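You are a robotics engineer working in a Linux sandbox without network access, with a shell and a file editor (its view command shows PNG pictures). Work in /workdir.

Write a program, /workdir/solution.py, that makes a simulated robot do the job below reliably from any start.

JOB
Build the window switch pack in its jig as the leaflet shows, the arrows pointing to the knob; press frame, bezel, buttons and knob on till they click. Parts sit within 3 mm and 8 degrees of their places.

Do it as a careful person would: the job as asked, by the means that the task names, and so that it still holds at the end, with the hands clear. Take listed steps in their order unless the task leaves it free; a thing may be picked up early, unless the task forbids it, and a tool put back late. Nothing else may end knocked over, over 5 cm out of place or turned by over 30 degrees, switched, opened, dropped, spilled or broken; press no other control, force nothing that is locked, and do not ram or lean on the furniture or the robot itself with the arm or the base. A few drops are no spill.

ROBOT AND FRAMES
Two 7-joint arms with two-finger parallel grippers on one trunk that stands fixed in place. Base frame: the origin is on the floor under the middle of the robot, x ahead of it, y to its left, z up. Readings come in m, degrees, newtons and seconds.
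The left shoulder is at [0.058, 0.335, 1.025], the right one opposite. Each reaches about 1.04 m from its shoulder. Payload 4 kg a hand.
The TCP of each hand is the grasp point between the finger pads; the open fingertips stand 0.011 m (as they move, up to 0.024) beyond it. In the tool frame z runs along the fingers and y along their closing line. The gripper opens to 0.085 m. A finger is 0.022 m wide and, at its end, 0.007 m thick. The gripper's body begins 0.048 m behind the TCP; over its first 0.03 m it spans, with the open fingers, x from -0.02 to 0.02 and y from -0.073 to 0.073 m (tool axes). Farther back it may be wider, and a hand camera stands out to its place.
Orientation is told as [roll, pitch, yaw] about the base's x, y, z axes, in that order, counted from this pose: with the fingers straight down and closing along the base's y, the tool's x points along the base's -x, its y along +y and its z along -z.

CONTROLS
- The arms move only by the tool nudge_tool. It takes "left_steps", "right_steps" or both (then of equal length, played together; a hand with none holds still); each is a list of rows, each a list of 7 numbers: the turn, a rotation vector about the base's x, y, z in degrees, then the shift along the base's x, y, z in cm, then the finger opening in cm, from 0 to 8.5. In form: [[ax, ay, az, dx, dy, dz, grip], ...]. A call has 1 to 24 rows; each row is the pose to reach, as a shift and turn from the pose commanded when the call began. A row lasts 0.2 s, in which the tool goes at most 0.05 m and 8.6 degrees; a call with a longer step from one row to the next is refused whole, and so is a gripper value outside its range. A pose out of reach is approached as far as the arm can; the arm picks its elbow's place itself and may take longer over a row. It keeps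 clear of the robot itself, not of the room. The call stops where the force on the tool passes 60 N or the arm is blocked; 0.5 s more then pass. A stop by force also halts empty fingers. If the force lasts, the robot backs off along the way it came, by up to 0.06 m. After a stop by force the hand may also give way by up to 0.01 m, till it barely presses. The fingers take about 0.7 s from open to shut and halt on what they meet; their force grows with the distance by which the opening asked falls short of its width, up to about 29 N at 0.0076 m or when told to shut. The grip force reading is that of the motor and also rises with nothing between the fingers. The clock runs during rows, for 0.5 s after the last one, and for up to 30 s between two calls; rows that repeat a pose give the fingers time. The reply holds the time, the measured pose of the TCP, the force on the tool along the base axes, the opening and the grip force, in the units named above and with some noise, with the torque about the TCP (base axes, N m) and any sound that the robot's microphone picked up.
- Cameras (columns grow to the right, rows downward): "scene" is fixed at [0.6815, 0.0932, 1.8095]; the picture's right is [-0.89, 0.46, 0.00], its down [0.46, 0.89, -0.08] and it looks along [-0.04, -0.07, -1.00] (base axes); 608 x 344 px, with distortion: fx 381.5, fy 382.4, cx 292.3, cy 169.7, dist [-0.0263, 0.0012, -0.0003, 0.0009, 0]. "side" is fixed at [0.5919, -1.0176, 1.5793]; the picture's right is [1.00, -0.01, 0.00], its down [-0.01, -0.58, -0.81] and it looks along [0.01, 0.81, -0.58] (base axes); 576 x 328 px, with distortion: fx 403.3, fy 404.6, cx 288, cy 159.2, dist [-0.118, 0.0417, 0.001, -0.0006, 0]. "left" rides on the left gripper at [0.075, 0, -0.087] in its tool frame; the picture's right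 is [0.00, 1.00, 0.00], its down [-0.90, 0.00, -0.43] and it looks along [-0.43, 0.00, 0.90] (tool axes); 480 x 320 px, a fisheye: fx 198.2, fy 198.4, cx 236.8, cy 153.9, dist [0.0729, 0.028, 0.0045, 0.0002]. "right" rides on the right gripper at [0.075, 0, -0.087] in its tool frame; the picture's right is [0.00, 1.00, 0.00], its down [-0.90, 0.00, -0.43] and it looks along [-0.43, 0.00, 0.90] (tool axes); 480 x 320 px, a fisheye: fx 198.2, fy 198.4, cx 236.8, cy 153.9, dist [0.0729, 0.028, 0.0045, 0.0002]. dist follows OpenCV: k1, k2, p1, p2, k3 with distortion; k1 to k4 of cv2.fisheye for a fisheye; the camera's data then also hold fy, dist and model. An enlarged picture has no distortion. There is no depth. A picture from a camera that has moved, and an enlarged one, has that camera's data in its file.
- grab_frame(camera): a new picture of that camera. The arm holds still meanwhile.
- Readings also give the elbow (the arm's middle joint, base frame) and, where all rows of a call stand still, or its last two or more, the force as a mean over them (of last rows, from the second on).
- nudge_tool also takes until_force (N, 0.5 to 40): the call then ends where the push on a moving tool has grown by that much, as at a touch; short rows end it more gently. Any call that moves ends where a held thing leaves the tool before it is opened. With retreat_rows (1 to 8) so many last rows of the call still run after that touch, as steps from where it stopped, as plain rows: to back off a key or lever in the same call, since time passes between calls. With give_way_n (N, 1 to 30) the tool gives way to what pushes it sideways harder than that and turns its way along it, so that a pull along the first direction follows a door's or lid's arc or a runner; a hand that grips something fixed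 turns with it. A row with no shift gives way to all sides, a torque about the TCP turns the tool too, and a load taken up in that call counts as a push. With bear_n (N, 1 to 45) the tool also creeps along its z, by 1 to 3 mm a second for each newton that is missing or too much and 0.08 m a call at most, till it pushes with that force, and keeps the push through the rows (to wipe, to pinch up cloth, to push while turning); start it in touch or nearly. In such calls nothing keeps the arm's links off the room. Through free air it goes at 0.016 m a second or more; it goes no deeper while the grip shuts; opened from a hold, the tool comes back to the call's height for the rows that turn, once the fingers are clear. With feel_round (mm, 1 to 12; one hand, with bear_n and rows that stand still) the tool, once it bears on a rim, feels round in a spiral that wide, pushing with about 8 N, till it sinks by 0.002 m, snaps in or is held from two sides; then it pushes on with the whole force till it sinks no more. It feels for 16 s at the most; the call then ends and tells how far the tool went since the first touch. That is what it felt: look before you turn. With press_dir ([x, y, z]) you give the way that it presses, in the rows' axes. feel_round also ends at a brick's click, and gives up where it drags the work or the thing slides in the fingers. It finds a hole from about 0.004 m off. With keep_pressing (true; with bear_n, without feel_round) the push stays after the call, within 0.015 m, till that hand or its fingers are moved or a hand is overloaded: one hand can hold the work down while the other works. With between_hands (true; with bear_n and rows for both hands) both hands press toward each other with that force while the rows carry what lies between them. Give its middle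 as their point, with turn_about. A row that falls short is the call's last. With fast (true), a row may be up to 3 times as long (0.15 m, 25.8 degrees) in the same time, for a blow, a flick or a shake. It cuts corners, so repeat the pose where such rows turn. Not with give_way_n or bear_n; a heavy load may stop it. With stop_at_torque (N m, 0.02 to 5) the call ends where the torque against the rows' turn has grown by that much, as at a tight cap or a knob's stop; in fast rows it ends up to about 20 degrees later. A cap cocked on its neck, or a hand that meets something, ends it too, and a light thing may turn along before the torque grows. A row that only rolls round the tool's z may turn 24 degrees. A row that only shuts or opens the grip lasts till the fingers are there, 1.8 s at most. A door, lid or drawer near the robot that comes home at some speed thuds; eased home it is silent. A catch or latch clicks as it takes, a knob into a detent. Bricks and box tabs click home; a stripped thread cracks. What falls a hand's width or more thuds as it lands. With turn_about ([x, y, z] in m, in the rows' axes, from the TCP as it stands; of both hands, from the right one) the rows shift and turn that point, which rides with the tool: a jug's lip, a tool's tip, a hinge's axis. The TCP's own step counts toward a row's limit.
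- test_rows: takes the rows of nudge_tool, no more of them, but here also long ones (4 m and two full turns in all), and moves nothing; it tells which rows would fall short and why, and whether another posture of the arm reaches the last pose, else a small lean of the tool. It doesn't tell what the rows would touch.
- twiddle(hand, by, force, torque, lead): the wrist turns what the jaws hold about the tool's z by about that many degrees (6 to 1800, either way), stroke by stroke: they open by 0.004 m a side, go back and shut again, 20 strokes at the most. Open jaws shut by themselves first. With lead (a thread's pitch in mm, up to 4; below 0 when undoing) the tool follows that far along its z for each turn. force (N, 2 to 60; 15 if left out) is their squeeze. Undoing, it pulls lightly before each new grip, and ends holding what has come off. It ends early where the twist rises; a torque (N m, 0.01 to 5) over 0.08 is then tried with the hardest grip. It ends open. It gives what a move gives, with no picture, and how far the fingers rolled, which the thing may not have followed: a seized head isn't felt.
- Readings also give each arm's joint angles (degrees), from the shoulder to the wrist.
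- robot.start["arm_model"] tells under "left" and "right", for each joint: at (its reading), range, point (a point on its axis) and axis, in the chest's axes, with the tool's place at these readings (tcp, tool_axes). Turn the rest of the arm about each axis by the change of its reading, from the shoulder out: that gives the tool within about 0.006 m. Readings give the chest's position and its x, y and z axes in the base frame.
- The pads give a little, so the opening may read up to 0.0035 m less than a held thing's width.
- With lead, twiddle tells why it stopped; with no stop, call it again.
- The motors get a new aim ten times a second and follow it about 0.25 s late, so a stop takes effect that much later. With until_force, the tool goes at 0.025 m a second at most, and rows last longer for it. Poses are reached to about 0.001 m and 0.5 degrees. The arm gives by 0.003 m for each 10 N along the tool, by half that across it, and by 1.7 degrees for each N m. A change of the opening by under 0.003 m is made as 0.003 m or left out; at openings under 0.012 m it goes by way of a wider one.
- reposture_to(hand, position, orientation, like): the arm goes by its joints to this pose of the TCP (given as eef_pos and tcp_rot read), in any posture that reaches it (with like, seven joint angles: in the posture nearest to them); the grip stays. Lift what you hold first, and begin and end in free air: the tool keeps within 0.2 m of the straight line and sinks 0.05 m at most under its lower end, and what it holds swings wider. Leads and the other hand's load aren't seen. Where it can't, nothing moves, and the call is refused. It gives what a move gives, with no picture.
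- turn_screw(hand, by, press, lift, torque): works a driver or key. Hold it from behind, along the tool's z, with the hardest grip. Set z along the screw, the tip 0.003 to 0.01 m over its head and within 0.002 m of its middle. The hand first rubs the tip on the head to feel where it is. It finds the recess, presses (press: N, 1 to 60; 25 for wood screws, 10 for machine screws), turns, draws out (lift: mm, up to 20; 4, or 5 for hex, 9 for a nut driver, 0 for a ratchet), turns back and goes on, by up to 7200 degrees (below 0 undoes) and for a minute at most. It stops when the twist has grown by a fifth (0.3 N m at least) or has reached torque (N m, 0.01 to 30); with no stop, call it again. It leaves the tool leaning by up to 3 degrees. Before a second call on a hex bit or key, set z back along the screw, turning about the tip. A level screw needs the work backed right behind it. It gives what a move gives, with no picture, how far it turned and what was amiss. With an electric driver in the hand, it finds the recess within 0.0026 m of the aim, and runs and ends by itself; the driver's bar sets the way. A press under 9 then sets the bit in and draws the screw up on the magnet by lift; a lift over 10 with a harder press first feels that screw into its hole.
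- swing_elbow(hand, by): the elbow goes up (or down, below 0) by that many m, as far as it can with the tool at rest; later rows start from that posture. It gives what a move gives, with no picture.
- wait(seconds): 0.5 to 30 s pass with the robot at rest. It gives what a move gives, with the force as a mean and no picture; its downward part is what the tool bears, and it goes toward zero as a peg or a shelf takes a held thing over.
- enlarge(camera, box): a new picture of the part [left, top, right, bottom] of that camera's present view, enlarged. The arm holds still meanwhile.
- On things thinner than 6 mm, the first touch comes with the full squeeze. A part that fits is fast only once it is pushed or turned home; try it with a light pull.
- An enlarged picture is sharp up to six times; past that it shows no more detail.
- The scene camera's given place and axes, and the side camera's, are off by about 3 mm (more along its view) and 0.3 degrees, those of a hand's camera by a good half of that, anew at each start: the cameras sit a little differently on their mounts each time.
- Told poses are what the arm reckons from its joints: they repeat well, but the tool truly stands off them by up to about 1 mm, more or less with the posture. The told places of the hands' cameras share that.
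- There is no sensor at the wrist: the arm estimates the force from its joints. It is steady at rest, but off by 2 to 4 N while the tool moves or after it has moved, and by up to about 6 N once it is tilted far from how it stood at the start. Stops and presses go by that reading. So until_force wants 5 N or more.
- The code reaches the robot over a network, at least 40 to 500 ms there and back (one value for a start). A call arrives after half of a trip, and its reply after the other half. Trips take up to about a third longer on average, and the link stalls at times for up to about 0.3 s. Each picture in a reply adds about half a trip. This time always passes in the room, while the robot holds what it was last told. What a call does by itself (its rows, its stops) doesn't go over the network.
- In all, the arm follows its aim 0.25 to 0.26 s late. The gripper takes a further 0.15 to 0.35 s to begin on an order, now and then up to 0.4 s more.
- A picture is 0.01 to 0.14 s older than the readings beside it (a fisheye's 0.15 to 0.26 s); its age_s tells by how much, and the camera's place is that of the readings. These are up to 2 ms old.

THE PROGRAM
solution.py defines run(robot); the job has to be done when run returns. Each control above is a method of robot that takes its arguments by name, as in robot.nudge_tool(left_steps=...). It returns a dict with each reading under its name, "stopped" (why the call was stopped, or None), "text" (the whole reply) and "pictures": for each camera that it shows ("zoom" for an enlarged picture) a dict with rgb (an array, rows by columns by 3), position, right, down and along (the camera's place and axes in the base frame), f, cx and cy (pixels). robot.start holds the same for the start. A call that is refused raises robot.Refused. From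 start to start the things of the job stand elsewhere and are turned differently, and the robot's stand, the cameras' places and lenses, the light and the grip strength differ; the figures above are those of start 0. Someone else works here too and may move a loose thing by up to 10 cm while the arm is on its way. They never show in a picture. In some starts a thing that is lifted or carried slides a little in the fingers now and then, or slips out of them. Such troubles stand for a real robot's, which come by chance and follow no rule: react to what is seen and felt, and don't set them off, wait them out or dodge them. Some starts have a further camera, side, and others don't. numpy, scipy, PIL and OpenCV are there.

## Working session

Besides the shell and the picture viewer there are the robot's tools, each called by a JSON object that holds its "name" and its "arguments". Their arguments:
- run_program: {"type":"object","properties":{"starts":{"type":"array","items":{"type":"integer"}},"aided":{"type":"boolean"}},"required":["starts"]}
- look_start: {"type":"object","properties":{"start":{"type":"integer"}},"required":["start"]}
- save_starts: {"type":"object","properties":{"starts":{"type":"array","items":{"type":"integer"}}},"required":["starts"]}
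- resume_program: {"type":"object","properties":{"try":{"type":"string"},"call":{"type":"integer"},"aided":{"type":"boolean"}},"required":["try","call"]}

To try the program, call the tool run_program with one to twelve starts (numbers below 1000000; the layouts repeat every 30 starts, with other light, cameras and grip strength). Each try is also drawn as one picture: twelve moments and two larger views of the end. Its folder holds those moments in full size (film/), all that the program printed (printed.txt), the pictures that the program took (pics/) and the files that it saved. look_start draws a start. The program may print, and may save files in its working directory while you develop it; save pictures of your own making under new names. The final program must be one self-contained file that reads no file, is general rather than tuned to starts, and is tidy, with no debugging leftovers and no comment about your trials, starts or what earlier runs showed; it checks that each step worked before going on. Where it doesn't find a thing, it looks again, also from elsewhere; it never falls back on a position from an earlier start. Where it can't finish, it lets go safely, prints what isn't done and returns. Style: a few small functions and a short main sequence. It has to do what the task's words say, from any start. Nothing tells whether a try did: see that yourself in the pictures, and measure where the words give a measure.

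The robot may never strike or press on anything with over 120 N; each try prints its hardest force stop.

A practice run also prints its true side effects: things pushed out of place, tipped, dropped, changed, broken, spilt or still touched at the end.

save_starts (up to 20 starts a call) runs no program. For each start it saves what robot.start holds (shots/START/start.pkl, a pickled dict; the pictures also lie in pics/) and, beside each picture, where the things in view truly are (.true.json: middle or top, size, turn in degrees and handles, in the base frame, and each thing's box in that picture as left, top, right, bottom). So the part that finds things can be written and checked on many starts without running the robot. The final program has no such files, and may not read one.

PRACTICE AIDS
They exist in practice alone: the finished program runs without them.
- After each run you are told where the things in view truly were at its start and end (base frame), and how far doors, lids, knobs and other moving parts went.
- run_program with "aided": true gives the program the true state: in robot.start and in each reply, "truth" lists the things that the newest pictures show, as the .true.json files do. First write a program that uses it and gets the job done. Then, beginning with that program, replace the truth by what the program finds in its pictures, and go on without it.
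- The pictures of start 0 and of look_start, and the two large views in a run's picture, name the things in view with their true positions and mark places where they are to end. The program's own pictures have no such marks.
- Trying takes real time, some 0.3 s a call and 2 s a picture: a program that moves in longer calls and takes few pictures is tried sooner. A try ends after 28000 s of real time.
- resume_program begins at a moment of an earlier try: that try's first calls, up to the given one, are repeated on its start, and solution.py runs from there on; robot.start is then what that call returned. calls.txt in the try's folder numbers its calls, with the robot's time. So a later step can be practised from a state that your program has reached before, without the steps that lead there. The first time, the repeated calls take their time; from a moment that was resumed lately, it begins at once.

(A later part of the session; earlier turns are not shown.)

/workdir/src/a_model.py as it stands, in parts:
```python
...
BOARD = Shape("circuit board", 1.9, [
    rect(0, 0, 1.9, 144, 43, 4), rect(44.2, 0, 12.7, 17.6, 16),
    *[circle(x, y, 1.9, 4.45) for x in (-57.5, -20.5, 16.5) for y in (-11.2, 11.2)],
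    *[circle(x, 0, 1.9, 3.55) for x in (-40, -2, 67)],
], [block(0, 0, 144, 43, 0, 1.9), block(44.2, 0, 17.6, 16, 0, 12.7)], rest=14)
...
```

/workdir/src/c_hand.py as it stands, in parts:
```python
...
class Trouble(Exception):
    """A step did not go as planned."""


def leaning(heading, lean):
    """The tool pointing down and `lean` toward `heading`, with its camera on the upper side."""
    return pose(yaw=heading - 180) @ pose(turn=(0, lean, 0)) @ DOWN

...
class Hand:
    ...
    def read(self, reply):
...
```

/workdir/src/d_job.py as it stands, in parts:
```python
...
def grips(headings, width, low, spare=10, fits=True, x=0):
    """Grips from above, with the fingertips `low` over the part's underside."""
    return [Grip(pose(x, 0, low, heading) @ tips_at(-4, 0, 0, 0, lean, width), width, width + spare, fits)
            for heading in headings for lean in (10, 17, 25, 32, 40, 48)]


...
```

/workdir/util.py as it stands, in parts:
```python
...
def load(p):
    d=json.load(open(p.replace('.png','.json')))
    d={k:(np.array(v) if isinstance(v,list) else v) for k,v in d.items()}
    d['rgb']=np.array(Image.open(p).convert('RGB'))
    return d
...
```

```bash
cd /workdir && cat src/d_job.py
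```

```text
# ---------------------------------------------------------------- the leaflet, and how each part is held

@dataclass(eq=False)
class Step:
    shape: Shape
    seat: np.ndarray    # the part's place in the jig's frame
    entry: float        # height over its seat at which it begins to engage
    engaged: float      # height over its seat from which it can be let go
    clicks: bool = False


def seat(x, y, z):
    """From the shell's underside, which lies a little off the jig's middle, to the jig's frame."""
    return pose(x - 5, y, z + 10)


STEPS = [
    Step(SHELL, seat(0, 0, 0), 7, 3),
    Step(BOARD, seat(1, 0, 16), 12, 7.5),
    Step(KEYPAD, seat(-20, 0, 18), 10, 7),
    Step(FRAME, seat(0, 0, 10.5), 20, 4.5, True),
    *[Step(PUSHER, seat(x, y, 24.4), 18.5, 10) for x, y in SWITCHES],
    Step(BEZEL, seat(0, 0, 29.5), 23, 4.5, True),
    *[Step(shape, seat(x, y, 34), 17, 4.5, True) for shape, (x, y) in zip([GREEN, RED] + 4 * [ARROW], SWITCHES)],
    Step(KNOB, seat(56, 0, 42), 10.5, 5, True),
]


@dataclass(eq=False)
class Grip:
    tool: np.ndarray    # the tool's pose in the part's frame
    width: float
    opening: float
    fits: bool          # whether the part goes into the pack in this grip


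def grips(headings, width, low, spare=10, fits=True, x=0):
    """Grips from above, with the fingertips `low` over the part's underside."""
    return [Grip(pose(x, 0, low, heading) @ tips_at(-4, 0, 0, 0, lean, width), width, width + spare, fits)
            for heading in headings for lean in (10, 17, 25, 32, 40, 48)]


def stances(shape):
    """The poses in which a small part rests on one of its sides, each with its extent."""
    for turn in Rotation.create_group("O").as_rotvec(degrees=True):
        extent = abs(pose(turn=turn)[:3, :3]) @ np.ptp(BODIES[shape].hull, axis=0)
        yield pose(z=extent[2] / 2, turn=turn) @ pose(z=-shape.top / 2), extent


def fallen_grips(shape):
    """Grips for a small part on any of its sides; in the one that leans most it can be tipped onto the next."""
    found = []
    for stance, (length, width, height) in stances(shape):
        holds = [(x, max(1.5, height - 15), lean) for x, lean in ((-3, 25), (-2, 32), (-1, 40), (-11, 5), (-19, 5), (-3, 5))]
        if abs(stance[1, 2]) < 0.5:
            holds.append((length / 2 - 12.5, 1.5, 60))
        found += [Grip(inv(stance) @ tips_at(x, 0, z, 0, lean, width), width, width + 8, False) for x, z, lean in holds]
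    return found


CAP_GRIPS = grips([90], 22, 11, 7) + grips([-90], 22, 11, 7, False) + grips([0, 180], 19, 11, 7, False)
GRIPS = {
    SHELL: grips([90, -90], 9.6, 6, x=-1) + grips([0, 180], 46, 8),
    BOARD: grips([0, 180], 43, -4),
    KEYPAD: grips([0, 180], 40, -4),
    FRAME: grips([0, 180], 51, 10),
    BEZEL: grips([0, 180], 56, 2) + grips([90, -90], 14, 2, fits=False, x=-1),
    PUSHER: grips([90], 9, 17.5, 9) + fallen_grips(PUSHER),
    KNOB: grips([90], 21.5, 6) + fallen_grips(KNOB),
    **dict.fromkeys([GREEN, RED, ARROW], CAP_GRIPS + fallen_grips(ARROW)),
}


@dataclass(eq=False)
class Part:
    shape: Shape
    at: np.ndarray


@dataclass
class Way:
    """How a hand takes a part."""
    hand: Hand
    part: Part
    grip: Grip
    at: np.ndarray      # the part's pose, or one in which it looks the same
    cost: float


def upright(T):
    return T[2, 2] > 0.8


def alike(shape, T):
    """All the poses in which a thing looks as it does at T."""
    ends = [T, T @ pose(z=shape.top, turn=(180, 0, 0))] if shape is PUSHER else [T]
    return [end @ pose(yaw=yaw) for end in ends for yaw in range(0, 360, shape.repeat or (30 if upright(end) else 180))]


# ---------------------------------------------------------------- the bench

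def picture_of(hand, shape, T, margin=30):
    return hand.look(T, 2 * shape.size + margin, min(2 * shape.size, 60) + margin, shape.top)


def overview(robot):
    """A sharp picture of the whole work area from the scene camera."""
    picture = robot.grab_frame(camera="scene")["pictures"]["scene"]
    x0, x1, y0, y1 = WORK_AREA
    pixels = lens(picture, np.stack(np.meshgrid(range(x0, x1, 10), range(y0, y1, 10), [BENCH_Z]), -1))
    whole = np.array(picture["rgb"].shape[1::-1])
    size, low = whole / 4, pixels.min(0)
    corners = [np.clip(low - 4 + k * (size - 8), 0, whole - size)
               for k in np.unique((pixels - low) // (size - 8), axis=0)]
    return stitch([robot.enlarge(camera="scene", box=[int(n) for n in (*c, *(c + size))])["pictures"]["zoom"]
                   for c in corners])


def search(view, shape, height, count, **options):
    """The best poses of a shape anywhere in the work area, with their support."""
    x0, x1, y0, y1 = WORK_AREA
    about = pose((x0 + x1) / 2, (y0 + y1) / 2, height)
    found = find(view, shape, about, ((x1 - x0) / 2, (y1 - y0) / 2), count=8 + 5 * count, **options)
    log('search', shape, found[:count + 1], level=2)
    return found


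def calibrate(hand, jig):
    """Finds how the hand's camera sits on its mount, from several views of the jig; gives the jig's pose."""
    views = []
    for heading, lean in ((0, 25), (-80, 30), (-35, 50), (0, 10), (35, 45)):
        if hand.face(apply(jig, (0, 0, JIG.top)), heading * hand.sign, lean, 220):
            view = picture_of(hand, JIG, jig, 40)
            for T, _ in find(view, JIG, jig, 25, 6, (3, 3, 3, 0.1, 0.1, 3), 2)[:1]:
                jig = jig if views else T
                views.append(view)
    if len(views) < 3:
        raise Trouble(f"the {hand.side} camera doesn't find the jig")

    def arrange(numbers):
        for view in views:
            view.camera = view.told @ pose(*numbers[:3], turn=numbers[3:6])
        return [(view, JIG, jig @ pose(*numbers[6:])) for view in views]

    numbers = adjust(arrange, (2, 2, 2, 0.25, 0.25, 0.25, 4, 4, 4, 1), (12, 8, 5, 3, 2, 1.5))
    hand.mount = pose(*numbers[:3], turn=numbers[3:6])
    log('mount', len(views), numbers[:6], jig @ pose(*numbers[6:]))
    return jig @ pose(*numbers[6:])


class Bench:
    """What is known of the jig, the pack in it and the loose parts."""

    def __init__(self, robot):
        self.robot = robot
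        self.hands = [Hand(robot, side) for side in ("right", "left")]
        self.hand = self.hands[0]       # the one at work
        self.done, self.loose = [], []
        self.jig = self.view = self.first_view = None
        self.floor, self.mount = BENCH_Z, np.eye(4)

    def use(self, hand):
        if hand is not self.hand:
            self.hand.park()
        self.hand = hand
        return hand

    def look_down(self):
        self.hand.park()
        self.view = View(overview(self.robot), self.mount)
        keep(self.view)
        return self.view

    def lookouts(self):
        """Views of the bench: from the scene camera, then piece by piece from the hands."""
        yield self.look_down()
        for y, x in product((-130, -380, 130, 380), (600, 820)):
            hand = self.use(self.hands[y > 0])
            hand.opening = 85
            if hand.face(np.array([x, y, self.floor]), 0, 30, 330):
                yield hand.look(pose(x, y, self.floor), 300, 300)

    def find_jig(self):
        """Finds the jig, and by it the true places of the cameras."""
        for view in self.lookouts():
            for rough, _ in search(view, JIG, BENCH_Z, 1, freedom=(3, 3, 3, 0.02, 0.02, 5), least=0.6)[:1]:
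                self.jig = between(*[calibrate(self.use(hand), rough) for hand in self.hands], 0.5)
                self.floor = self.jig[2, 3]
                if view is self.view:
                    self.mount = inv(view.told) @ self.jig @ inv(rough) @ view.camera
                return
        raise Trouble("the jig is not to be seen")

    def survey(self):
        """Finds the parts where they are laid out."""
        self.first_view = self.look_down()
        for shape in [RACK, *GRIPS]:
            count = max(1, self.missing(shape))
            found = search(self.view, shape, self.floor + shape.rest, count, least=0.6)
            self.loose += [Part(shape, T) for T, _ in found if not self.taken(T)][:count]
        log('survey', [(s, self.missing(s)) for s in GRIPS if self.missing(s)])

    def parts(self, shape):
        return [part for part in self.loose if part.shape is shape]

    def missing(self, shape):
        return sum(step.shape is shape for step in STEPS if step not in self.done) - len(self.parts(shape))

    def things(self):
        return [Part(JIG, self.jig), *[Part(step.shape, self.jig @ step.seat) for step in self.done], *self.loose]

    def taken(self, T):
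        """Whether this place lies within the jig or a part already found."""
        return any(covers(thing, T) for thing in self.things() if thing.shape is not RACK)

    def pack(self):
        """The jig with the parts fitted so far, as one shape."""
        things = [(JIG, pose())] + [(step.shape, step.seat) for step in self.done]
        return Shape("pack", 30, [shape.edges + (*T[:3, 3], 0, 0, 0) for shape, T in things],
                     [solid + T[:3, 3] for shape, T in things for solid in shape.solids])

    def blocks(self, without=None):
        return [b for thing in self.things() if thing is not without for b in placed(thing.shape, thing.at)]

    def gap(self, hand, part, grip, T):
        """The room that this hand has in this grip, if the part lies at T; none if it is out of reach."""
        tool = T @ grip.tool
        if not hand.reaches(tool, up(tool, 90)):
            return 0
        return room(tool, grip.opening, self.blocks(part), self.floor - 1)

    def ways(self, part, at, fitting=False):
        """The ways in which a hand can get at a part in this pose, easiest first."""
        found = []
        for hand, T, grip in product(self.hands, alike(part.shape, at), GRIPS[part.shape]):
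            for lift in (0, 2, 5) if grip.fits or not fitting else ():
                raised = replace(grip, tool=inv(T) @ up(T @ grip.tool, lift))
                gap, tool = self.gap(hand, part, raised, T), T @ raised.tool
                if gap > 1.5:
                    tries = sum(apart(tool, old) < 4 and angle(tool, old) < 5 for old in hand.tried)
                    twist = abs(yaw_of(inv(self.jig) @ T)) if upright(T) else 0
                    cost = hand.strain(tool) + twist / 20 - min(gap, 6) + 2 * lift + 6 * tries
                    found.append(Way(hand, part, raised, T, cost))
                    break
        return sorted(found, key=lambda way: way.cost)

    def direct(self, part, at, step):
        """The ways that lead from this pose straight into the pack."""
        goal = self.jig @ step.seat
        return [way for way in self.ways(part, at, True)
                if way.hand.reaches(goal @ way.grip.tool, up(goal @ way.grip.tool, 70))]

    def free_spots(self, part):
        """Bare places on the bench's mat that take this part with the fingers round it, nearest first."""
        half = np.array([22, 22]) if part.shape.small else part.shape.solids[0][1, :2]
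        grid = np.stack(np.meshgrid(*[np.arange(-h - 20, h + 20, 3) for h in half], [0]), -1).reshape(-1, 3)
        grid = grid[np.all(abs(grid[:, :2]) < half + 8, 1) | (np.linalg.norm(grid, axis=1) < half[1] + 18)]
        pitch, turns = (20, [0]) if part.shape.small else (10, [0, -20, 20])
        spots = [pose(x, y, self.floor, yaw_of(self.jig) + turn)
                 for x, y, turn in product(range(560, 740, pitch), range(-240, 330, pitch), turns)]
        for T in sorted(spots, key=lambda T: apart(T, part.at)):
            if np.mean(self.view.colours(apply(T, grid)) == "blue") > 0.995:
                yield T


def covers(thing, T):
    return np.all(abs(apply(inv(thing.at), T[:3, 3])[:2]) < thing.shape.solids[0][1, :2])


# ---------------------------------------------------------------- parts that have strayed

def suspects(bench, view, shape):
    """Places where a view may show a missing part, likeliest first."""
    if not shape.small:
        found = [f for height in (0, 12, 24, 36) for f in search(view, shape, bench.floor + height, 1, least=0.35)[:2]]
        return [T for T, _ in sorted(found, key=lambda f: -f[1])]
    grid = np.moveaxis(np.mgrid[480:960:1.5, -520:520:1.5, :1], 0, -1)[:, :, 0] + (0, 0, bench.floor + 10)
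    known = [b for thing in bench.things() if thing.shape.colour == shape.colour for b in placed(thing.shape, thing.at)]

    def density(picture, sizes):
        free = picture.sees(grid.reshape(-1, 3), known).reshape(grid.shape[:2])
        mask = free & (colour_of(picture.sample(picture.pixels(grid), picture.rgb)) == shape.colour)
        return [ndimage.uniform_filter(mask * 1.0, size) for size in sizes]

    size = 5 if shape is PUSHER else 11
    (near, wide), (before,) = density(view, (size, 31)), density(bench.first_view, (size,))
    score = (near > 0.55) * (near - 1.2 * wide - 0.4 * before)
    peaks = (score == ndimage.maximum_filter(score, 21)) & (score > 0.05)
    return [pose(*p[:2], bench.floor) for p in grid[peaks][np.argsort(-score[peaks])]]


def examine(bench, shape, rough):
    """The pose of a part that lies near this place in any attitude, seen from three sides; None if it isn't there."""
    hand = bench.use(bench.hands[int(rough[1, 3] > 0)])
    hand.opening = 85
    rough = up(rough, bench.floor - rough[2, 3])
    height = 40 if covers(Part(JIG, bench.jig), rough) else 10
    views = [hand.look(rough, 2 * shape.size + 70, 110, height) for heading in (-90, -20, 50)
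             if hand.face(apply(rough, (0, 0, height)), heading * hand.sign, 55, 250)]
    hand.park()
    if not views:
        return None
    for view in views:
        view.blocks += [(T, solid) for T, solid in bench.blocks() if apart(T, rough) < 140]
    if shape.small:
        middle = middle_of_colour(views, shape, rough[:3, 3])
        guesses = [pose(*middle, yaw) @ up(stance, -extent[2] / 2) for stance, extent in stances(shape)
                   for yaw in (0, 30, 60) if shape.repeat or abs(stance[2, 1]) + abs(stance[2, 0] - 0.5) < 0.6]
    else:
        guesses = [up(rough, z) @ pose(turn=(roll, pitch, yaw)) for z in range(0, 50, 8)
                   for roll, pitch, yaw in ((0, 0, 0), (20, 0, 0), (-20, 0, 0), (0, 10, 0), (0, -10, 0), (0, 0, 180))]
    T, share = best_fit(views, BODIES.get(shape, shape), guesses)
    log('examined', shape, len(views), rough, T, T[2, :3], share)
    if share < 0.6 or any(np.linalg.norm((thing.at - T)[:3, 3]) < 6 for thing in bench.things() if thing.shape is shape):
        return None
    return tidied(shape, T, bench.floor)


def tidied(shape, T, floor):
    """The pose without the fit's small errors of tilt and height, and with a round part's y level."""
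    for same in alike(shape, T):
        if same[2, 2] > 0.997:
            return pose(*same[:2, 3], same[2, 3] if same[2, 3] > floor + 2 else floor, yaw_of(same))
    return T if shape.repeat else T @ pose(yaw=np.degrees(np.arctan2(T[2, 1], T[2, 0])))


def hunt(bench, shape):
    """Looks for a part that isn't where it was, and adds it to the loose parts."""
    checked = []
    for view in bench.lookouts():
        fresh = (T for T in suspects(bench, view, shape) if all(apart(T, other) > 15 for other in checked))
        for rough in islice(fresh, 4 if view is bench.view else 2):
            checked.append(rough)
            at = examine(bench, shape, rough)
            if at is not None:
                return bench.loose.append(Part(shape, at))


def landings(bench, ways, spots, sides):
    """Pairs of a way and a pose in which it can set its part down on a spot, on one of these sides; easiest first."""
    for spot in spots:
        pairs = [(way, spot @ side) for way, side in product(ways, sides)]
        for way, T in sorted(pairs, key=lambda pair: pair[0].cost + pair[0].hand.strain(pair[1] @ pair[0].grip.tool)):
            if bench.gap(way.hand, way.part, way.grip, T) > 1.5:
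                yield way, T


def stopovers(bench, part, step):
    """The landings that bring a part nearer to going into the pack, the most useful first."""
    shape, ways = part.shape, bench.ways(part, part.at)
    spots = list(islice(bench.free_spots(part), 10 if shape.small else 400))
    standing = [pose(yaw=yaw) for yaw in range(0, 360, 30 if shape.small else shape.repeat)]
    yield from ((way, T) for way, T in landings(bench, ways, spots, standing) if bench.direct(part, T, step))
    if not upright(part.at) or covers(Part(JIG, bench.jig), part.at):
        yield from landings(bench, ways, spots, standing)
    if shape.small:
        lying = [turn @ stance for turn in standing for stance, _ in stances(shape) if stance[0, 2] > 0.5]
        for way, T in islice(landings(bench, ways, spots, lying), 60):
            if any(landings(bench, bench.ways(part, T), spots[:3], standing)):
                yield way, T
        yield from landings(bench, ways, spots, [turn @ pose(z=shape.top, turn=(180, 0, 0)) for turn in standing])


# ---------------------------------------------------------------- handling

def sight(bench, blocks=()):
    """The jig's pose as the working hand sees it from where it is."""
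    pack = bench.pack()
    view = picture_of(bench.hand, pack, bench.jig, 10)
    view.blocks += blocks
    jig, share = fit(view, pack, bench.jig, (3, 3, 2, 0.05, 0.05, 1), (8, 6, 4, 3, 2, 1.5), 40)
    log('sight', bench.hand.side, inv(bench.jig) @ jig, share)
    if share < 0.5:
        raise Trouble("the pack doesn't look as it should")
    return jig


def locate(hand, shape, about, turn, freedom, least=0.5):
    """The part's pose near `about` in a close picture, or None.

    The long parts look much the same one switch further on, so they are sought that far too.
    """
    found = find(picture_of(hand, shape, about, 40), shape, about, 12 if shape.small else (50, 25), turn, freedom, 10, least)
    log('locate', shape, hand.side, [(inv(about) @ T, s) for T, s in found[:2]])
    return min(alike(shape, found[0][0]), key=lambda T: angle(about, T)) if found else None


def pick(bench, way):
    """Looks closely at the part and takes it up, unless it has moved; tells whether it did."""
    hand, part, grip, at = bench.use(way.hand), way.part, way.grip, way.at
    hand.opening = grip.opening
    hand.travel(up(at @ grip.tool, 40 if part.shape.small else 70))
    bench.loose.remove(part)
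    if upright(at) and lean_of(at @ grip.tool) > 0:
        at = part.at = locate(hand, part.shape, at, 180 if part.shape.small else 20, FLAT, 0.6)
        if at is None:
            raise Trouble(f"the {part.shape.name} is no longer where it was")
        if apart(way.at, at) > 6 or angle(way.at, at) > 8:
            bench.loose.append(part)
            return False
    goal = at @ grip.tool
    hand.tried.append(goal)
    hand.go(up(goal, 24))
    hand.move(goal, 4, until_force=8)
    log('down', goal, lean_of(goal), hand.at[:3, 3] - goal[:3, 3], hand.stretch(goal), hand.force)
    if hand.at[2, 3] > goal[2, 3] + 2.5:
        raise Trouble(f"the fingers don't get down beside the {part.shape.name}")
    hand.jaws(grip.width - (7 if part.shape is KEYPAD else 9))
    log('grip', grip.width, hand.width, hand.reply[hand.side + '_grasp_force'])
    if part.shape is not KEYPAD and abs(hand.width - grip.width) > 2.5:
        raise Trouble(f"the jaws don't hold the {part.shape.name}")
    hand.load = inv(hand.at) @ at
    hand.go(up(hand.told, 25), 8)
    return True


def check_load(hand, shape):
    """Measures how the part sits in the fingers now."""
    squeeze = hand.width / 40 if shape is KEYPAD else 1     # the keypad gives in the grip
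    seen = replace(shape, edges=shape.edges * (1, squeeze, 1, 1, 1, 1), colour=None, repeat=shape.repeat and 360)
    about = hand.at @ hand.load
    at = locate(hand, seen, about, 6, (3, 3, 0.5, 0.3, 0.3, 3) if shape.small else LOOSE)
    if at is None or apart(at, about) > 8:
        raise Trouble(f"the {shape.name} doesn't sit in the hand as it should")
    hand.load = inv(hand.at) @ at


def let_go(hand, opening):
    hand.jaws(opening)
    hand.load = None
    hand.go(up(hand.told, 30), 10)


def insert(way, step, goal):
    """Carries the part over its seat, lowers it till it bears and lets it go."""
    hand = way.hand
    for _ in range(4):
        hand.travel(up(goal, step.entry + 12) @ inv(hand.load))
        check_load(hand, step.shape)
        hand.go(up(goal, step.entry + 3) @ inv(hand.load))
        hand.move(up(goal, -12) @ inv(hand.load), 2, until_force=7)
        log('put', inv(goal) @ hand.at @ hand.load, hand.force, bool(hand.reply['stopped']))
        if (hand.at @ hand.load)[2, 3] < goal[2, 3] + step.engaged:
            return let_go(hand, way.grip.opening)
    raise Trouble(f"the {step.shape.name} doesn't go in")


def set_down(hand, tool):
    """Lowers the load toward this pose of the tool till it bears, and lets it go."""
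    hand.travel(up(tool, 30))
    hand.go(up(tool, 10))
    hand.move(up(tool, -4), 2, until_force=6)
    log('set down', tool, lean_of(tool), hand.at[:3, 3] - tool[:3, 3], hand.force, hand.width)
    let_go(hand, hand.width + 10)


def shift(bench, part, step):
    """Moves a part that can't go straight into the pack to a free spot, turning it on the way."""
    bench.look_down()
    for way, landing in islice(stopovers(bench, part, step), 1):
        log('shift', way.hand.side, way.at, way.at[2, :3], landing, landing[2, :3])
        if pick(bench, way):
            set_down(way.hand, landing @ way.grip.tool)
            part.at = landing if upright(landing) and upright(way.at) else examine(bench, part.shape, landing)
            if part.at is not None:
                bench.loose.append(part)
        return
    bench.loose.remove(part)
    raise Trouble(f"there is no way to get at the {part.shape.name}")


def bring(bench, step):
    """Fetches the step's part and sets it on its seat."""
    for _ in range(6):
        if bench.missing(step.shape):
            hunt(bench, step.shape)
        parts = bench.parts(step.shape)
        parts = [part for part in parts if covers(Part(JIG, bench.jig), part.at)] or parts
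        if not parts:
            raise Lost(f"the {step.shape.name} is not to be found")
        ways = [way for part in parts for way in bench.direct(part, part.at, step)]
        if not ways:
            shift(bench, parts[0], step)
            continue
        way = min(ways, key=lambda way: way.cost)
        bench.use(way.hand).opening = way.grip.opening
        way.hand.travel(up(bench.jig @ step.seat @ way.grip.tool, 70))
        goal = sight(bench, placed(step.shape, way.at)) @ step.seat
        if pick(bench, way):
            return insert(way, step, goal)
    raise Trouble(f"the {step.shape.name} can't be fetched")


def seated(bench, step):
    """The part's pose if it sits on its seat, else None."""
    shape, about = step.shape, bench.jig @ step.seat
    bench.hand.face(apply(about, (0, -8, shape.top)), yaw_of(about) + 90, 25, 170 if shape.small else 200)
    goal = sight(bench, placed(shape, about)) @ step.seat
    at = locate(bench.hand, shape, goal, 6, (3, 3, 3, 0.1, 0.1, 3) if shape.small else LOOSE, 0.6)
    if at is not None and apart(at, goal) < 2.2 and -3 < at[2, 3] - goal[2, 3] < 5 and angle(at, goal) < 5:
        return at
    return None


def press(hand, shape, at):
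    """Presses on a part with the shut fingertips till it clicks."""
    touch = at @ tips_at(0, 0, shape.top, 90, 25, 0)
    hand.jaws(0)
    hand.travel(up(touch, 15))
    hand.go(up(touch, 3))
    idle, push = hand.force, np.zeros(3)
    while not hand.clicked and push[2] < 36 and hand.at[2, 3] > touch[2, 3] - 7:
        if hand.move(pose(*0.3 * push[:2], -5) @ hand.told, 2.5):
            break
        push = hand.force - idle
        log('press', inv(at) @ hand.at @ inv(touch) @ at, push, level=2)
    log('pressed', inv(at) @ hand.at @ inv(touch) @ at, push, hand.told[:3, 3] - touch[:3, 3])
    hand.go(up(touch, 15), 8)
    if not hand.clicked:
        raise Trouble(f"the {shape.name} doesn't click")


def back_off(hand):
    """Frees the hand after a mishap: what it still holds goes back to where it came from."""
    if hand.load is not None:
        set_down(hand, hand.tried[-1])
    elif hand.told[2, 3] < SAFE_Z:
        let_go(hand, hand.width + 8)


def install(bench, step):
    """Fits one part, starting over after any mishap."""
    for hand in bench.hands:
        hand.clicked = False
    for attempt in range(8):
        log('==', STEPS.index(step), step.shape)
        try:
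            at = None
            if attempt:
                back_off(bench.hand)
                at = seated(bench, step)
            if at is None:
                bring(bench, step)
                at = seated(bench, step)
            if at is None:
                raise Trouble(f"the {step.shape.name} doesn't sit in its place")
            if step.clicks and not any(hand.clicked for hand in bench.hands):
                press(bench.hand, step.shape, at)
            return bench.done.append(step)
        except (Trouble, bench.robot.Refused) as trouble:
            log('TROUBLE', trouble)
            last = trouble
    raise Lost(last)


class Lost(Exception):
    """The job can't be finished."""


def run(robot):
    bench = Bench(robot)
    try:
        for hand in bench.hands:
            hand.reposture(hand.home)
        bench.find_jig()
        bench.survey()
        for step in STEPS:
            install(bench, step)
    except (Lost, Trouble, robot.Refused) as reason:
        print(f"Not done: {', '.join(step.shape.name for step in STEPS if step not in bench.done)} ({reason})")
        back_off(bench.hand)
    bench.hand.park()
    log('END', len(bench.done))
    bench.look_down()
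```

```bash
cd /workdir && cat src/dev.py src/hook.py build.sh t4.py t2.py off.py sum.py lg.sh v.py
```

```text
import pickle as _pickle
_LOG, _LOG2, _N = open('log.txt', 'w'), open('log2.txt', 'w'), [0]
def _fmt(a):
    if isinstance(a, np.ndarray) and a.shape == (4, 4):
        return '<%.1f %.1f %.1f|%.1f %.1f %.1f>' % (*a[:3, 3], *turn_of(a))
    if isinstance(a, (list, tuple, np.ndarray)): return '[' + ' '.join(map(_fmt, a)) + ']'
    if isinstance(a, (float, np.floating)): return '%.2f' % a
    if isinstance(a, Shape): return a.name

    return str(a)
def log(*a, level=1):
    if level == 1: print('#%d' % _N[0], *map(_fmt, a), file=_LOG, flush=True)
    if level <= 2: print('#%d' % _N[0], *map(_fmt, a), file=_LOG2, flush=True)
def keep(view):
    _N[0] += 1
    cv2.imwrite('v%03d.png' % _N[0], view.rgb[..., ::-1])
    _pickle.dump({k: v for k, v in vars(view).items() if k not in ('rgb', 'tone')}, open('v%03d.pkl' % _N[0], 'wb'))
def sound(hand):
    return [l for l in hand.reply.get('text', '').split('\n') if l and not l.startswith(('left', 'right', 'chest', 't:', 'stopped'))]


# practice only: open the jaws at a random moment of a carry
_rng, _budget, _move = [None], {}, Hand.move
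def _hooked(self, goal, pace=30, **options):
    if _rng[0] is None:
        _rng[0] = np.random.default_rng(int(1e6 * abs(self.robot.start['pictures']['scene']['position'][0])))
    k = len(_BENCH[0].done)
    if self.load is not None and k not in _budget and apart(goal, self.told) > 50 and _rng[0].random() < DROP_P.get(STEPS[k].shape, 0):
        _budget[k] = 1
        _move(self, between(self.told, goal, _rng[0].uniform(0.1, 0.9)), pace)
        self.opening = min(85, self.width + 25)
        d = (goal - self.told)[:3, 3]; d = d / np.linalg.norm(d) * 8
        self.play([np.r_[0, 0, 0, d * j / 10] for j in range(1, 5)])
        self.told = pose(*4 * d) @ self.told
        self.load = None
        raise Trouble('DROPPED ON PURPOSE ' + STEPS[k].shape.name)
    elif self.load is not None and apart(goal, self.told) > 50:
        _budget[k] = 1
    return _move(self, goal, pace, **options)
Hand.move = _hooked
_BENCH, _init = [None], Bench.__init__
def _init2(self, robot):
    _BENCH[0] = self
    _init(self, robot)
Bench.__init__ = _init2
DROP_P = {PUSHER: 0.3, GREEN: 0.7, RED: 0.7, ARROW: 0.5, KNOB: 0.8}
cat src/a_model.py src/b_vision.py src/c_hand.py src/d_job.py src/dev.py $1 > solution.py
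python3 -c "import ast;ast.parse(open('solution.py').read())"
exec(open('/workdir/off.py').read())
import time,types,json
N={'black base shell':(SHELL,7),'green circuit board':(BOARD,0),'grey keypad':(KEYPAD,0),'yellow pusher':(PUSHER,0),'white guide frame':(FRAME,0),'silver bezel':(BEZEL,0),'red lock button':(RED,0),'green unlock button':(GREEN,0),'black window button':(ARROW,0),'round mirror knob':(KNOB,0),'pusher holder':(RACK,0)}
for s in range(30):
    robot=types.SimpleNamespace(start=pickle.load(open('shots/%d/start.pkl'%s,'rb')))
    b=Bench(robot); b.jig=pose(715,40,720,-90)
    for f in glob.glob('shots/%d/pics/*.true.json'%s):
        for t in json.load(open(f))['things']:
            if t['name'] in N:
                sh,dx=N[t['name']]; T=pose(1e3*t['centre'][0],1e3*t['centre'][1],720+sh.rest,t['yaw'])@pose(-dx)
                if all(apart(T,p.at)>3 or p.shape is not sh for p in b.loose): b.loose.append(Part(sh,T))
    def free(part):
        half=np.array([22,22]) if part.shape.small else part.shape.solids[0][1,:2]
        grid=np.stack(np.meshgrid(*[np.arange(-h-8,h+9,4) for h in half],[0]),-1).reshape(-1,3)
        for T in sorted([pose(x,y,720,-90+t) for x,y,t in product(range(560,740,10),range(-240,100,10),(0,-20,20))],key=lambda T:apart(T,part.at)):
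            g=apply(T,grid)
            if not any(np.all(abs(apply(inv(th.at),g)[:,:2])<th.shape.solids[0][1,:2],1).any() for th in b.things()): yield T
    b.free_spots=free
    out=[]
    for step in STEPS:
        parts=b.parts(step.shape)
        if parts:
            ways=[w for p in parts for w in b.direct(p,p.at,step)]
            if ways:
                w=min(ways,key=lambda w:w.cost); b.loose.remove(w.part); t=w.at@w.grip.tool
                if abs(lean_of(t)-25)>1 or len(ways)<3: out.append('%s:%s%d(%d)'%(step.shape.name[:6],w.hand.side[0],round(lean_of(t)),len(ways)))
            else:
                r=next(stopovers(b,parts[0],step),None); out.append('%s:%s'%(step.shape.name[:6],'shift' if r else 'NONE!!')); b.loose.remove(parts[0])
        b.done.append(step)
    print(s,*out)
exec(open('/workdir/off.py').read())
import time,types
robot=types.SimpleNamespace(start=pickle.load(open('shots/4/start.pkl','rb')))
b=Bench(robot)
v=getview('017_start4',11)
b.look_down=lambda: setattr(b,'view',v) or v
b.jig=search(v,JIG,720,1,freedom=(3,3,3,.02,.02,5))[0][0]; b.floor=b.jig[2,3]
b.survey()
b.done=STEPS[:11]; b.loose=[p for p in b.loose if p.shape in (RACK,GREEN,RED,ARROW,KNOB)]
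P(b.jig,[(p.shape,p.at) for p in b.loose])
rng=np.random.default_rng(int(sys.argv[1]))
for trial in range(14):
    shape=[PUSHER,ARROW,KNOB,GREEN][trial%4]
    step=[s for s in STEPS if s.shape is shape][0]
    S=list(stances(shape)); st=S[rng.integers(24)][0]
    while True:
        at=pose(rng.uniform(540,800),rng.uniform(-300,300),b.floor,rng.uniform(-180,180))
        if room(at@tips_at(0,0,2,0,0,0),0,b.blocks(),0)>10: break
    part=Part(shape,tidied(shape,at@st,b.floor)); b.loose.append(part)
    P('--',shape,part.at[:3,3],part.at[:3,2])
    for k in range(5):
        t=time.time()
        if b.direct(part,part.at,step): P('   direct',time.time()-t); break
        r=next(stopovers(b,part,step),None)
        if r is None: P('   NONE',time.time()-t); break
        way,T=r; a,c=way.at@way.grip.tool,T@way.grip.tool
        P('   ',way.hand.side,way.grip.width,'pick',yaw_of(a),lean_of(a),'put',yaw_of(c),lean_of(c),T[:3,3],T[:3,2],time.time()-t)
        part.at=tidied(shape,T,b.floor)
    b.loose.remove(part)
import pickle,glob,sys,os
os.chdir('/tmp')
src=''.join(open('/workdir/src/%s.py'%n).read() for n in ('a_model','b_vision','c_hand','d_job','dev'))
exec(src)
os.chdir('/workdir')
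from util import sheet
def getview(run,n):
    d=sorted(glob.glob('/workdir/runs/%s*'%run))[-1]
    v=View.__new__(View); v.__dict__.update(pickle.load(open('%s/v%03d.pkl'%(d,n),'rb')))
    v.rgb=np.ascontiguousarray(cv2.imread('%s/v%03d.png'%(d,n))[...,::-1]); v.tone=cv2.GaussianBlur(np.sqrt(255*v.rgb.astype(np.float32)),(0,0),0.7)
    return v
def draw(v,items,k=2):
    im=cv2.resize(v.rgb,None,fx=k,fy=k,interpolation=cv2.INTER_CUBIC)
    for s,T in items:
        for p in v.pixels(apply(T,visible_edges(v,s,T)[:,:3])):
            cv2.circle(im,tuple(int(round(c*16)) for c in ((p+.5)*k-.5)),16,(255,0,255),-1,cv2.LINE_AA,4)
    return im
P=lambda *a: print(*map(_fmt,a))
def crop(v,p,r=60,k=4):
    u=v.pixels(np.array(p,float)); return cv2.warpAffine(v.rgb,np.array([[k,0,k*(r-u[0])],[0,k,k*(r-u[1])]]),(int(2*r*k),)*2,flags=cv2.INTER_CUBIC)
import sys,glob,re,os
lo,hi=int(sys.argv[1]),int(sys.argv[-1])
for d in sorted(glob.glob('/workdir/runs/*')):
    n=int(os.path.basename(d).split('_')[0])
    if lo<=n<=hi and os.path.exists(d+'/log.txt'):
        L=open(d+'/log.txt').read().split('\n'); step=''
        print('##',os.path.basename(d),[l for l in L if ' END' in l],'snaps',sum('snap' in l for l in L))
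        for l in L:
            if ' == ' in l: step=l.split()[2]
            if 'TROUBLE' in l or ' move ' in l or ('heard' in l and 'snap' not in l) or ' !' in l: print('   ',step,re.sub(r'; the commanded.*|\(\w+ hand\)','',l)[:170])
# lg.sh RUN START FROMVIEW N
awk -v a=$3 '{n=substr($1,2)+0; if(n>=a) print}' runs/$1_start$2/log.txt | sed -e 's/; the commanded.*//' -e 's/-0\.0\([ |>]\)/0\1/g' -e 's/ 0\.0\([ |>]\)/ 0\1/g' | grep -v ' sight ' | head -${4:-30} | cut -c1-190
import sys,glob,cv2
from util import *
run=sorted(glob.glob('runs/%s*'%sys.argv[1]))[-1]
ns=[int(a) for a in sys.argv[2:]]
ims=[np.array(Image.open('%s/v%03d.png'%(run,n))) for n in ns]
sheet(ims,min(3,len(ims)) if len(ims)!=4 else 2,'my/d.png',ns)
```

{"name": "look_start", "arguments": {"start": 26}}

```text
t: 0.0
left_eef_pos: [0.5061, 0.3584, 1.0244]
left_tcp_rot: [0.0, 0.0, 0.0]
left_ft_force: [0.0, 0.0, 0.0]
left_ft_torque: [0.0, 0.0, 0.0]
left_gripper_width: 0.0851
left_grasp_force: 0.1
left_joint angles: [-40.4, 31.8, -60.8, 84.4, 27.9, 80.0, 158.5]
left_elbow: [0.2201, 0.4771, 1.385]
right_eef_pos: [0.4533, -0.0808, 1.0586]
right_tcp_rot: [0.1, 0.0, -0.1]
right_ft_force: [0.0, 0.0, 0.0]
right_ft_torque: [0.0, 0.0, 0.0]
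right_gripper_width: 0.0851
right_grasp_force: 0.1
right_joint angles: [18.3, 23.2, -21.6, 76.6, 8.4, 81.7, 140.5]
right_elbow: [0.217, -0.2839, 1.412]
chest position: [-0.0001, -0.0001, 1.0247]
chest axes: [[1.0, 0.0, 0.0], [0.0, 1.0, 0.0], [0.0, 0.0, 1.0]]
pictures: runs/020_start26/pics/000_scene.png, runs/020_start26/pics/000_right.png, runs/020_start26/pics/000_left.png, runs/020_start26/pics/000_side.png
```

View /workdir/runs/020_start26/pics/000_scene.png

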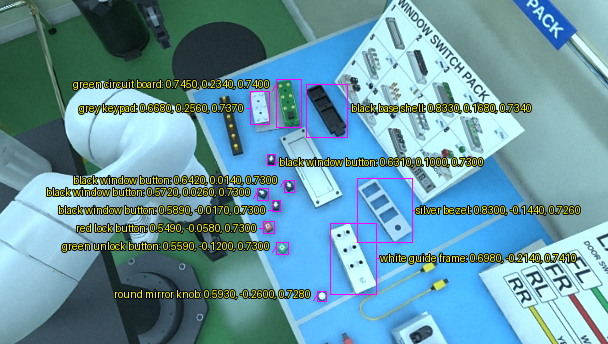

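```bash
cd /workdir && python3 - <<'E'
import json,glob
for s in range(30):
    seen={}
    for f in glob.glob('shots/%d/pics/*.true.json'%s):
        for t in json.load(open(f))['things']:
            seen[t['name']]=t
    def g(n):
        t=seen.get(n)
        return '(%4.0f %4.0f %4.0f)'%(1e3*t['centre'][0],1e3*t['centre'][1],t['yaw']) if t else '  --  '
    print(s,'board',g('green circuit board'),'keypad',g('grey keypad'),'shell',g('black base shell'),'frame',g('white guide frame'),'bezel',g('silver bezel'))
E
```

```text
0 board ( 735  226 -100) keypad ( 656  241 -100) shell ( 816  245  -87) frame ( 690 -187 -109) bezel ( 792 -182  -94)
1 board ( 747  243  -93) keypad ( 668  248  -93) shell ( 860  155  -81) frame ( 703 -190  -95) bezel ( 847 -180  -92)
2 board ( 747  303  -83) keypad ( 667  294  -83) shell ( 818  255  -92) frame ( 674 -198  -81) bezel ( 845 -171  -67)
3 board ( 737  294  -86) keypad ( 658  289  -86) shell ( 842  221 -102) frame ( 677 -201  -79) bezel ( 824  -88  -68)
4 board ( 730  238  -80) keypad ( 651  226  -80) shell ( 836  237  -90) frame ( 677 -147 -103) bezel ( 820 -103  -93)
5 board ( 740  252  -92) keypad ( 660  256  -92) shell ( 865  281  -84) frame ( 698 -174  -92) bezel ( 810 -182  -64)
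6 board ( 747  235  -93) keypad ( 667  240  -93) shell ( 836  222 -100) frame ( 686 -176  -72) bezel ( 832 -171  -94)
7 board ( 732  262  -87) keypad ( 652  259  -87) shell ( 810  298  -91) frame ( 682 -200  -97) bezel ( 827  -88  -77)
8 board ( 754  283  -92) keypad ( 674  287  -92) shell ( 837  255  -89) frame ( 700 -149  -80) bezel ( 821 -106  -81)
9 board ( 741  282  -91) keypad ( 661  284  -91) shell ( 817  204  -97) frame ( 695 -209  -80) bezel ( 798 -147  -75)
10 board ( 738  276  -90) keypad ( 658  277  -90) shell ( 804  287  -91) frame ( 692 -215  -81) bezel ( 836 -136 -110)
11 board ( 741  298  -81) keypad ( 662  286  -81) shell ( 835  199  -74) frame ( 674 -171  -95) bezel ( 861 -192  -72)
12 board ( 734  292  -94) keypad ( 654  298  -94) shell ( 811  184  -94) frame ( 704 -179  -81) bezel ( 815 -140  -92)
13 board ( 724  254  -87) keypad ( 644  250  -87) shell ( 814  235  -99) frame ( 687 -205 -101) bezel ( 824  -83  -86)
14 board ( 742  258 -105) keypad ( 665  280 -105) shell ( 826  245  -90) frame ( 694 -200 -101) bezel ( 814 -138  -83)
15 board ( 750  275  -91) keypad ( 670  277  -91) shell ( 861  147  -84) frame ( 702 -176 -102) bezel ( 797 -183  -96)
16 board ( 730  249  -95) keypad ( 650  257  -95) shell ( 843  221  -96) frame ( 696 -221  -77) bezel ( 839 -198 -104)
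17 board ( 727  225  -86) keypad ( 647  220  -86) shell ( 836  135  -70) frame ( 706 -183  -98) bezel ( 861 -137  -88)
18 board ( 742  237  -84) keypad ( 662  230  -84) shell ( 831  260  -88) frame ( 678 -157  -89) bezel ( 779 -131  -96)
19 board ( 739  248  -77) keypad ( 661  231  -77) shell ( 848  194  -83) frame ( 693 -158 -106) bezel ( 859 -106  -79)
20 board ( 743  222 -101) keypad ( 664  238 -101) shell ( 858  301  -86) frame ( 711 -208  -93) bezel ( 826 -195  -83)
21 board ( 748  288  -93) keypad ( 669  293  -93) shell ( 844  253  -87) frame ( 684 -199 -102) bezel ( 801 -150 -100)
22 board ( 741  269  -85) keypad ( 661  263  -85) shell ( 832  204  -81) frame ( 688 -182 -107) bezel ( 829 -139  -78)
23 board ( 752  250  -85) keypad ( 672  244  -85) shell ( 832  240  -93) frame ( 714 -219  -93) bezel ( 823 -126  -92)
24 board ( 736  234  -98) keypad ( 657  247  -98) shell ( 838  194  -93) frame ( 690 -182  -82) bezel ( 852 -185  -90)
25 board ( 737  267  -90) keypad ( 657  268  -90) shell ( 826  286 -107) frame ( 693 -167  -84) bezel ( 842 -194  -83)
26 board ( 745  234 -105) keypad ( 668  256 -105) shell ( 833  168  -90) frame ( 698 -214  -95) bezel ( 830 -144  -85)
27 board ( 722  256  -89) keypad ( 642  255  -89) shell ( 807  235  -90) frame ( 704 -218  -87) bezel ( 869 -180  -93)
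28 board ( 755  241  -85) keypad ( 676  235  -85) shell ( 842  228  -90) frame ( 711 -196  -89) bezel ( 825 -165 -101)
29 board ( 739  272  -97) keypad ( 659  282  -97) shell ( 822  287  -84) frame ( 693 -223  -94) bezel ( 807 -154  -77)
```

```bash
cd /workdir && python3 - <<'E'
import re
p='src/d_job.py'; s=open(p).read()
s=s.replace("    BOARD: grips([0, 180], 43, -4),\n","    BOARD: grips([0, 180], 43, -4) + grips([90, -90], 17.6, 4, 7, x=44.2),\n")
s=s.replace('''class Lost(Exception):
    """The job can't be finished."""


''','')
open(p,'w').write(s)
p='src/c_hand.py'; s=open(p).read()
s=s.replace('''    """A step did not go as planned."""
''','''    """A step did not go as planned."""


class Lost(Exception):
    """The job can't be finished."""
''')
open(p,'w').write(s)
E
time python3 t4.py
```

```text
0 bezel:shift window:l32(10)
1 bezel:shift window:shift
2 bezel:shift window:r32(11)
3 bezel:l48(1)
4 bezel:shift
5 bezel:l48(1) window:r32(11)
6 bezel:shift
7 bezel:shift window:l40(10)
8 bezel:shift window:l32(11)
9 bezel:shift window:r48(8)
10 bezel:r40(2) green :shift red bu:r48(9)
11 bezel:shift
12 bezel:shift
13 bezel:shift window:shift
14 bezel:shift window:r32(19) window:l48(6)
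15 bezel:shift
16 bezel:shift
17 bezel:shift
18 bezel:r32(3)
19 bezel:shift
20 bezel:shift window:r40(21) window:l40(10)
21 bezel:r40(2) window:l48(4)
22 bezel:shift
23 bezel:shift red bu:r40(4) window:shift
24 bezel:shift
25 bezel:shift
26 bezel:shift
27 bezel:shift green :r32(8)
28 bezel:shift
29 bezel:shift
real	1m28.437s
user	1m28.080s
sys	0m0.182s
```

```bash
cd /workdir && sh build.sh src/hook.py
```

```text
(no output)
```

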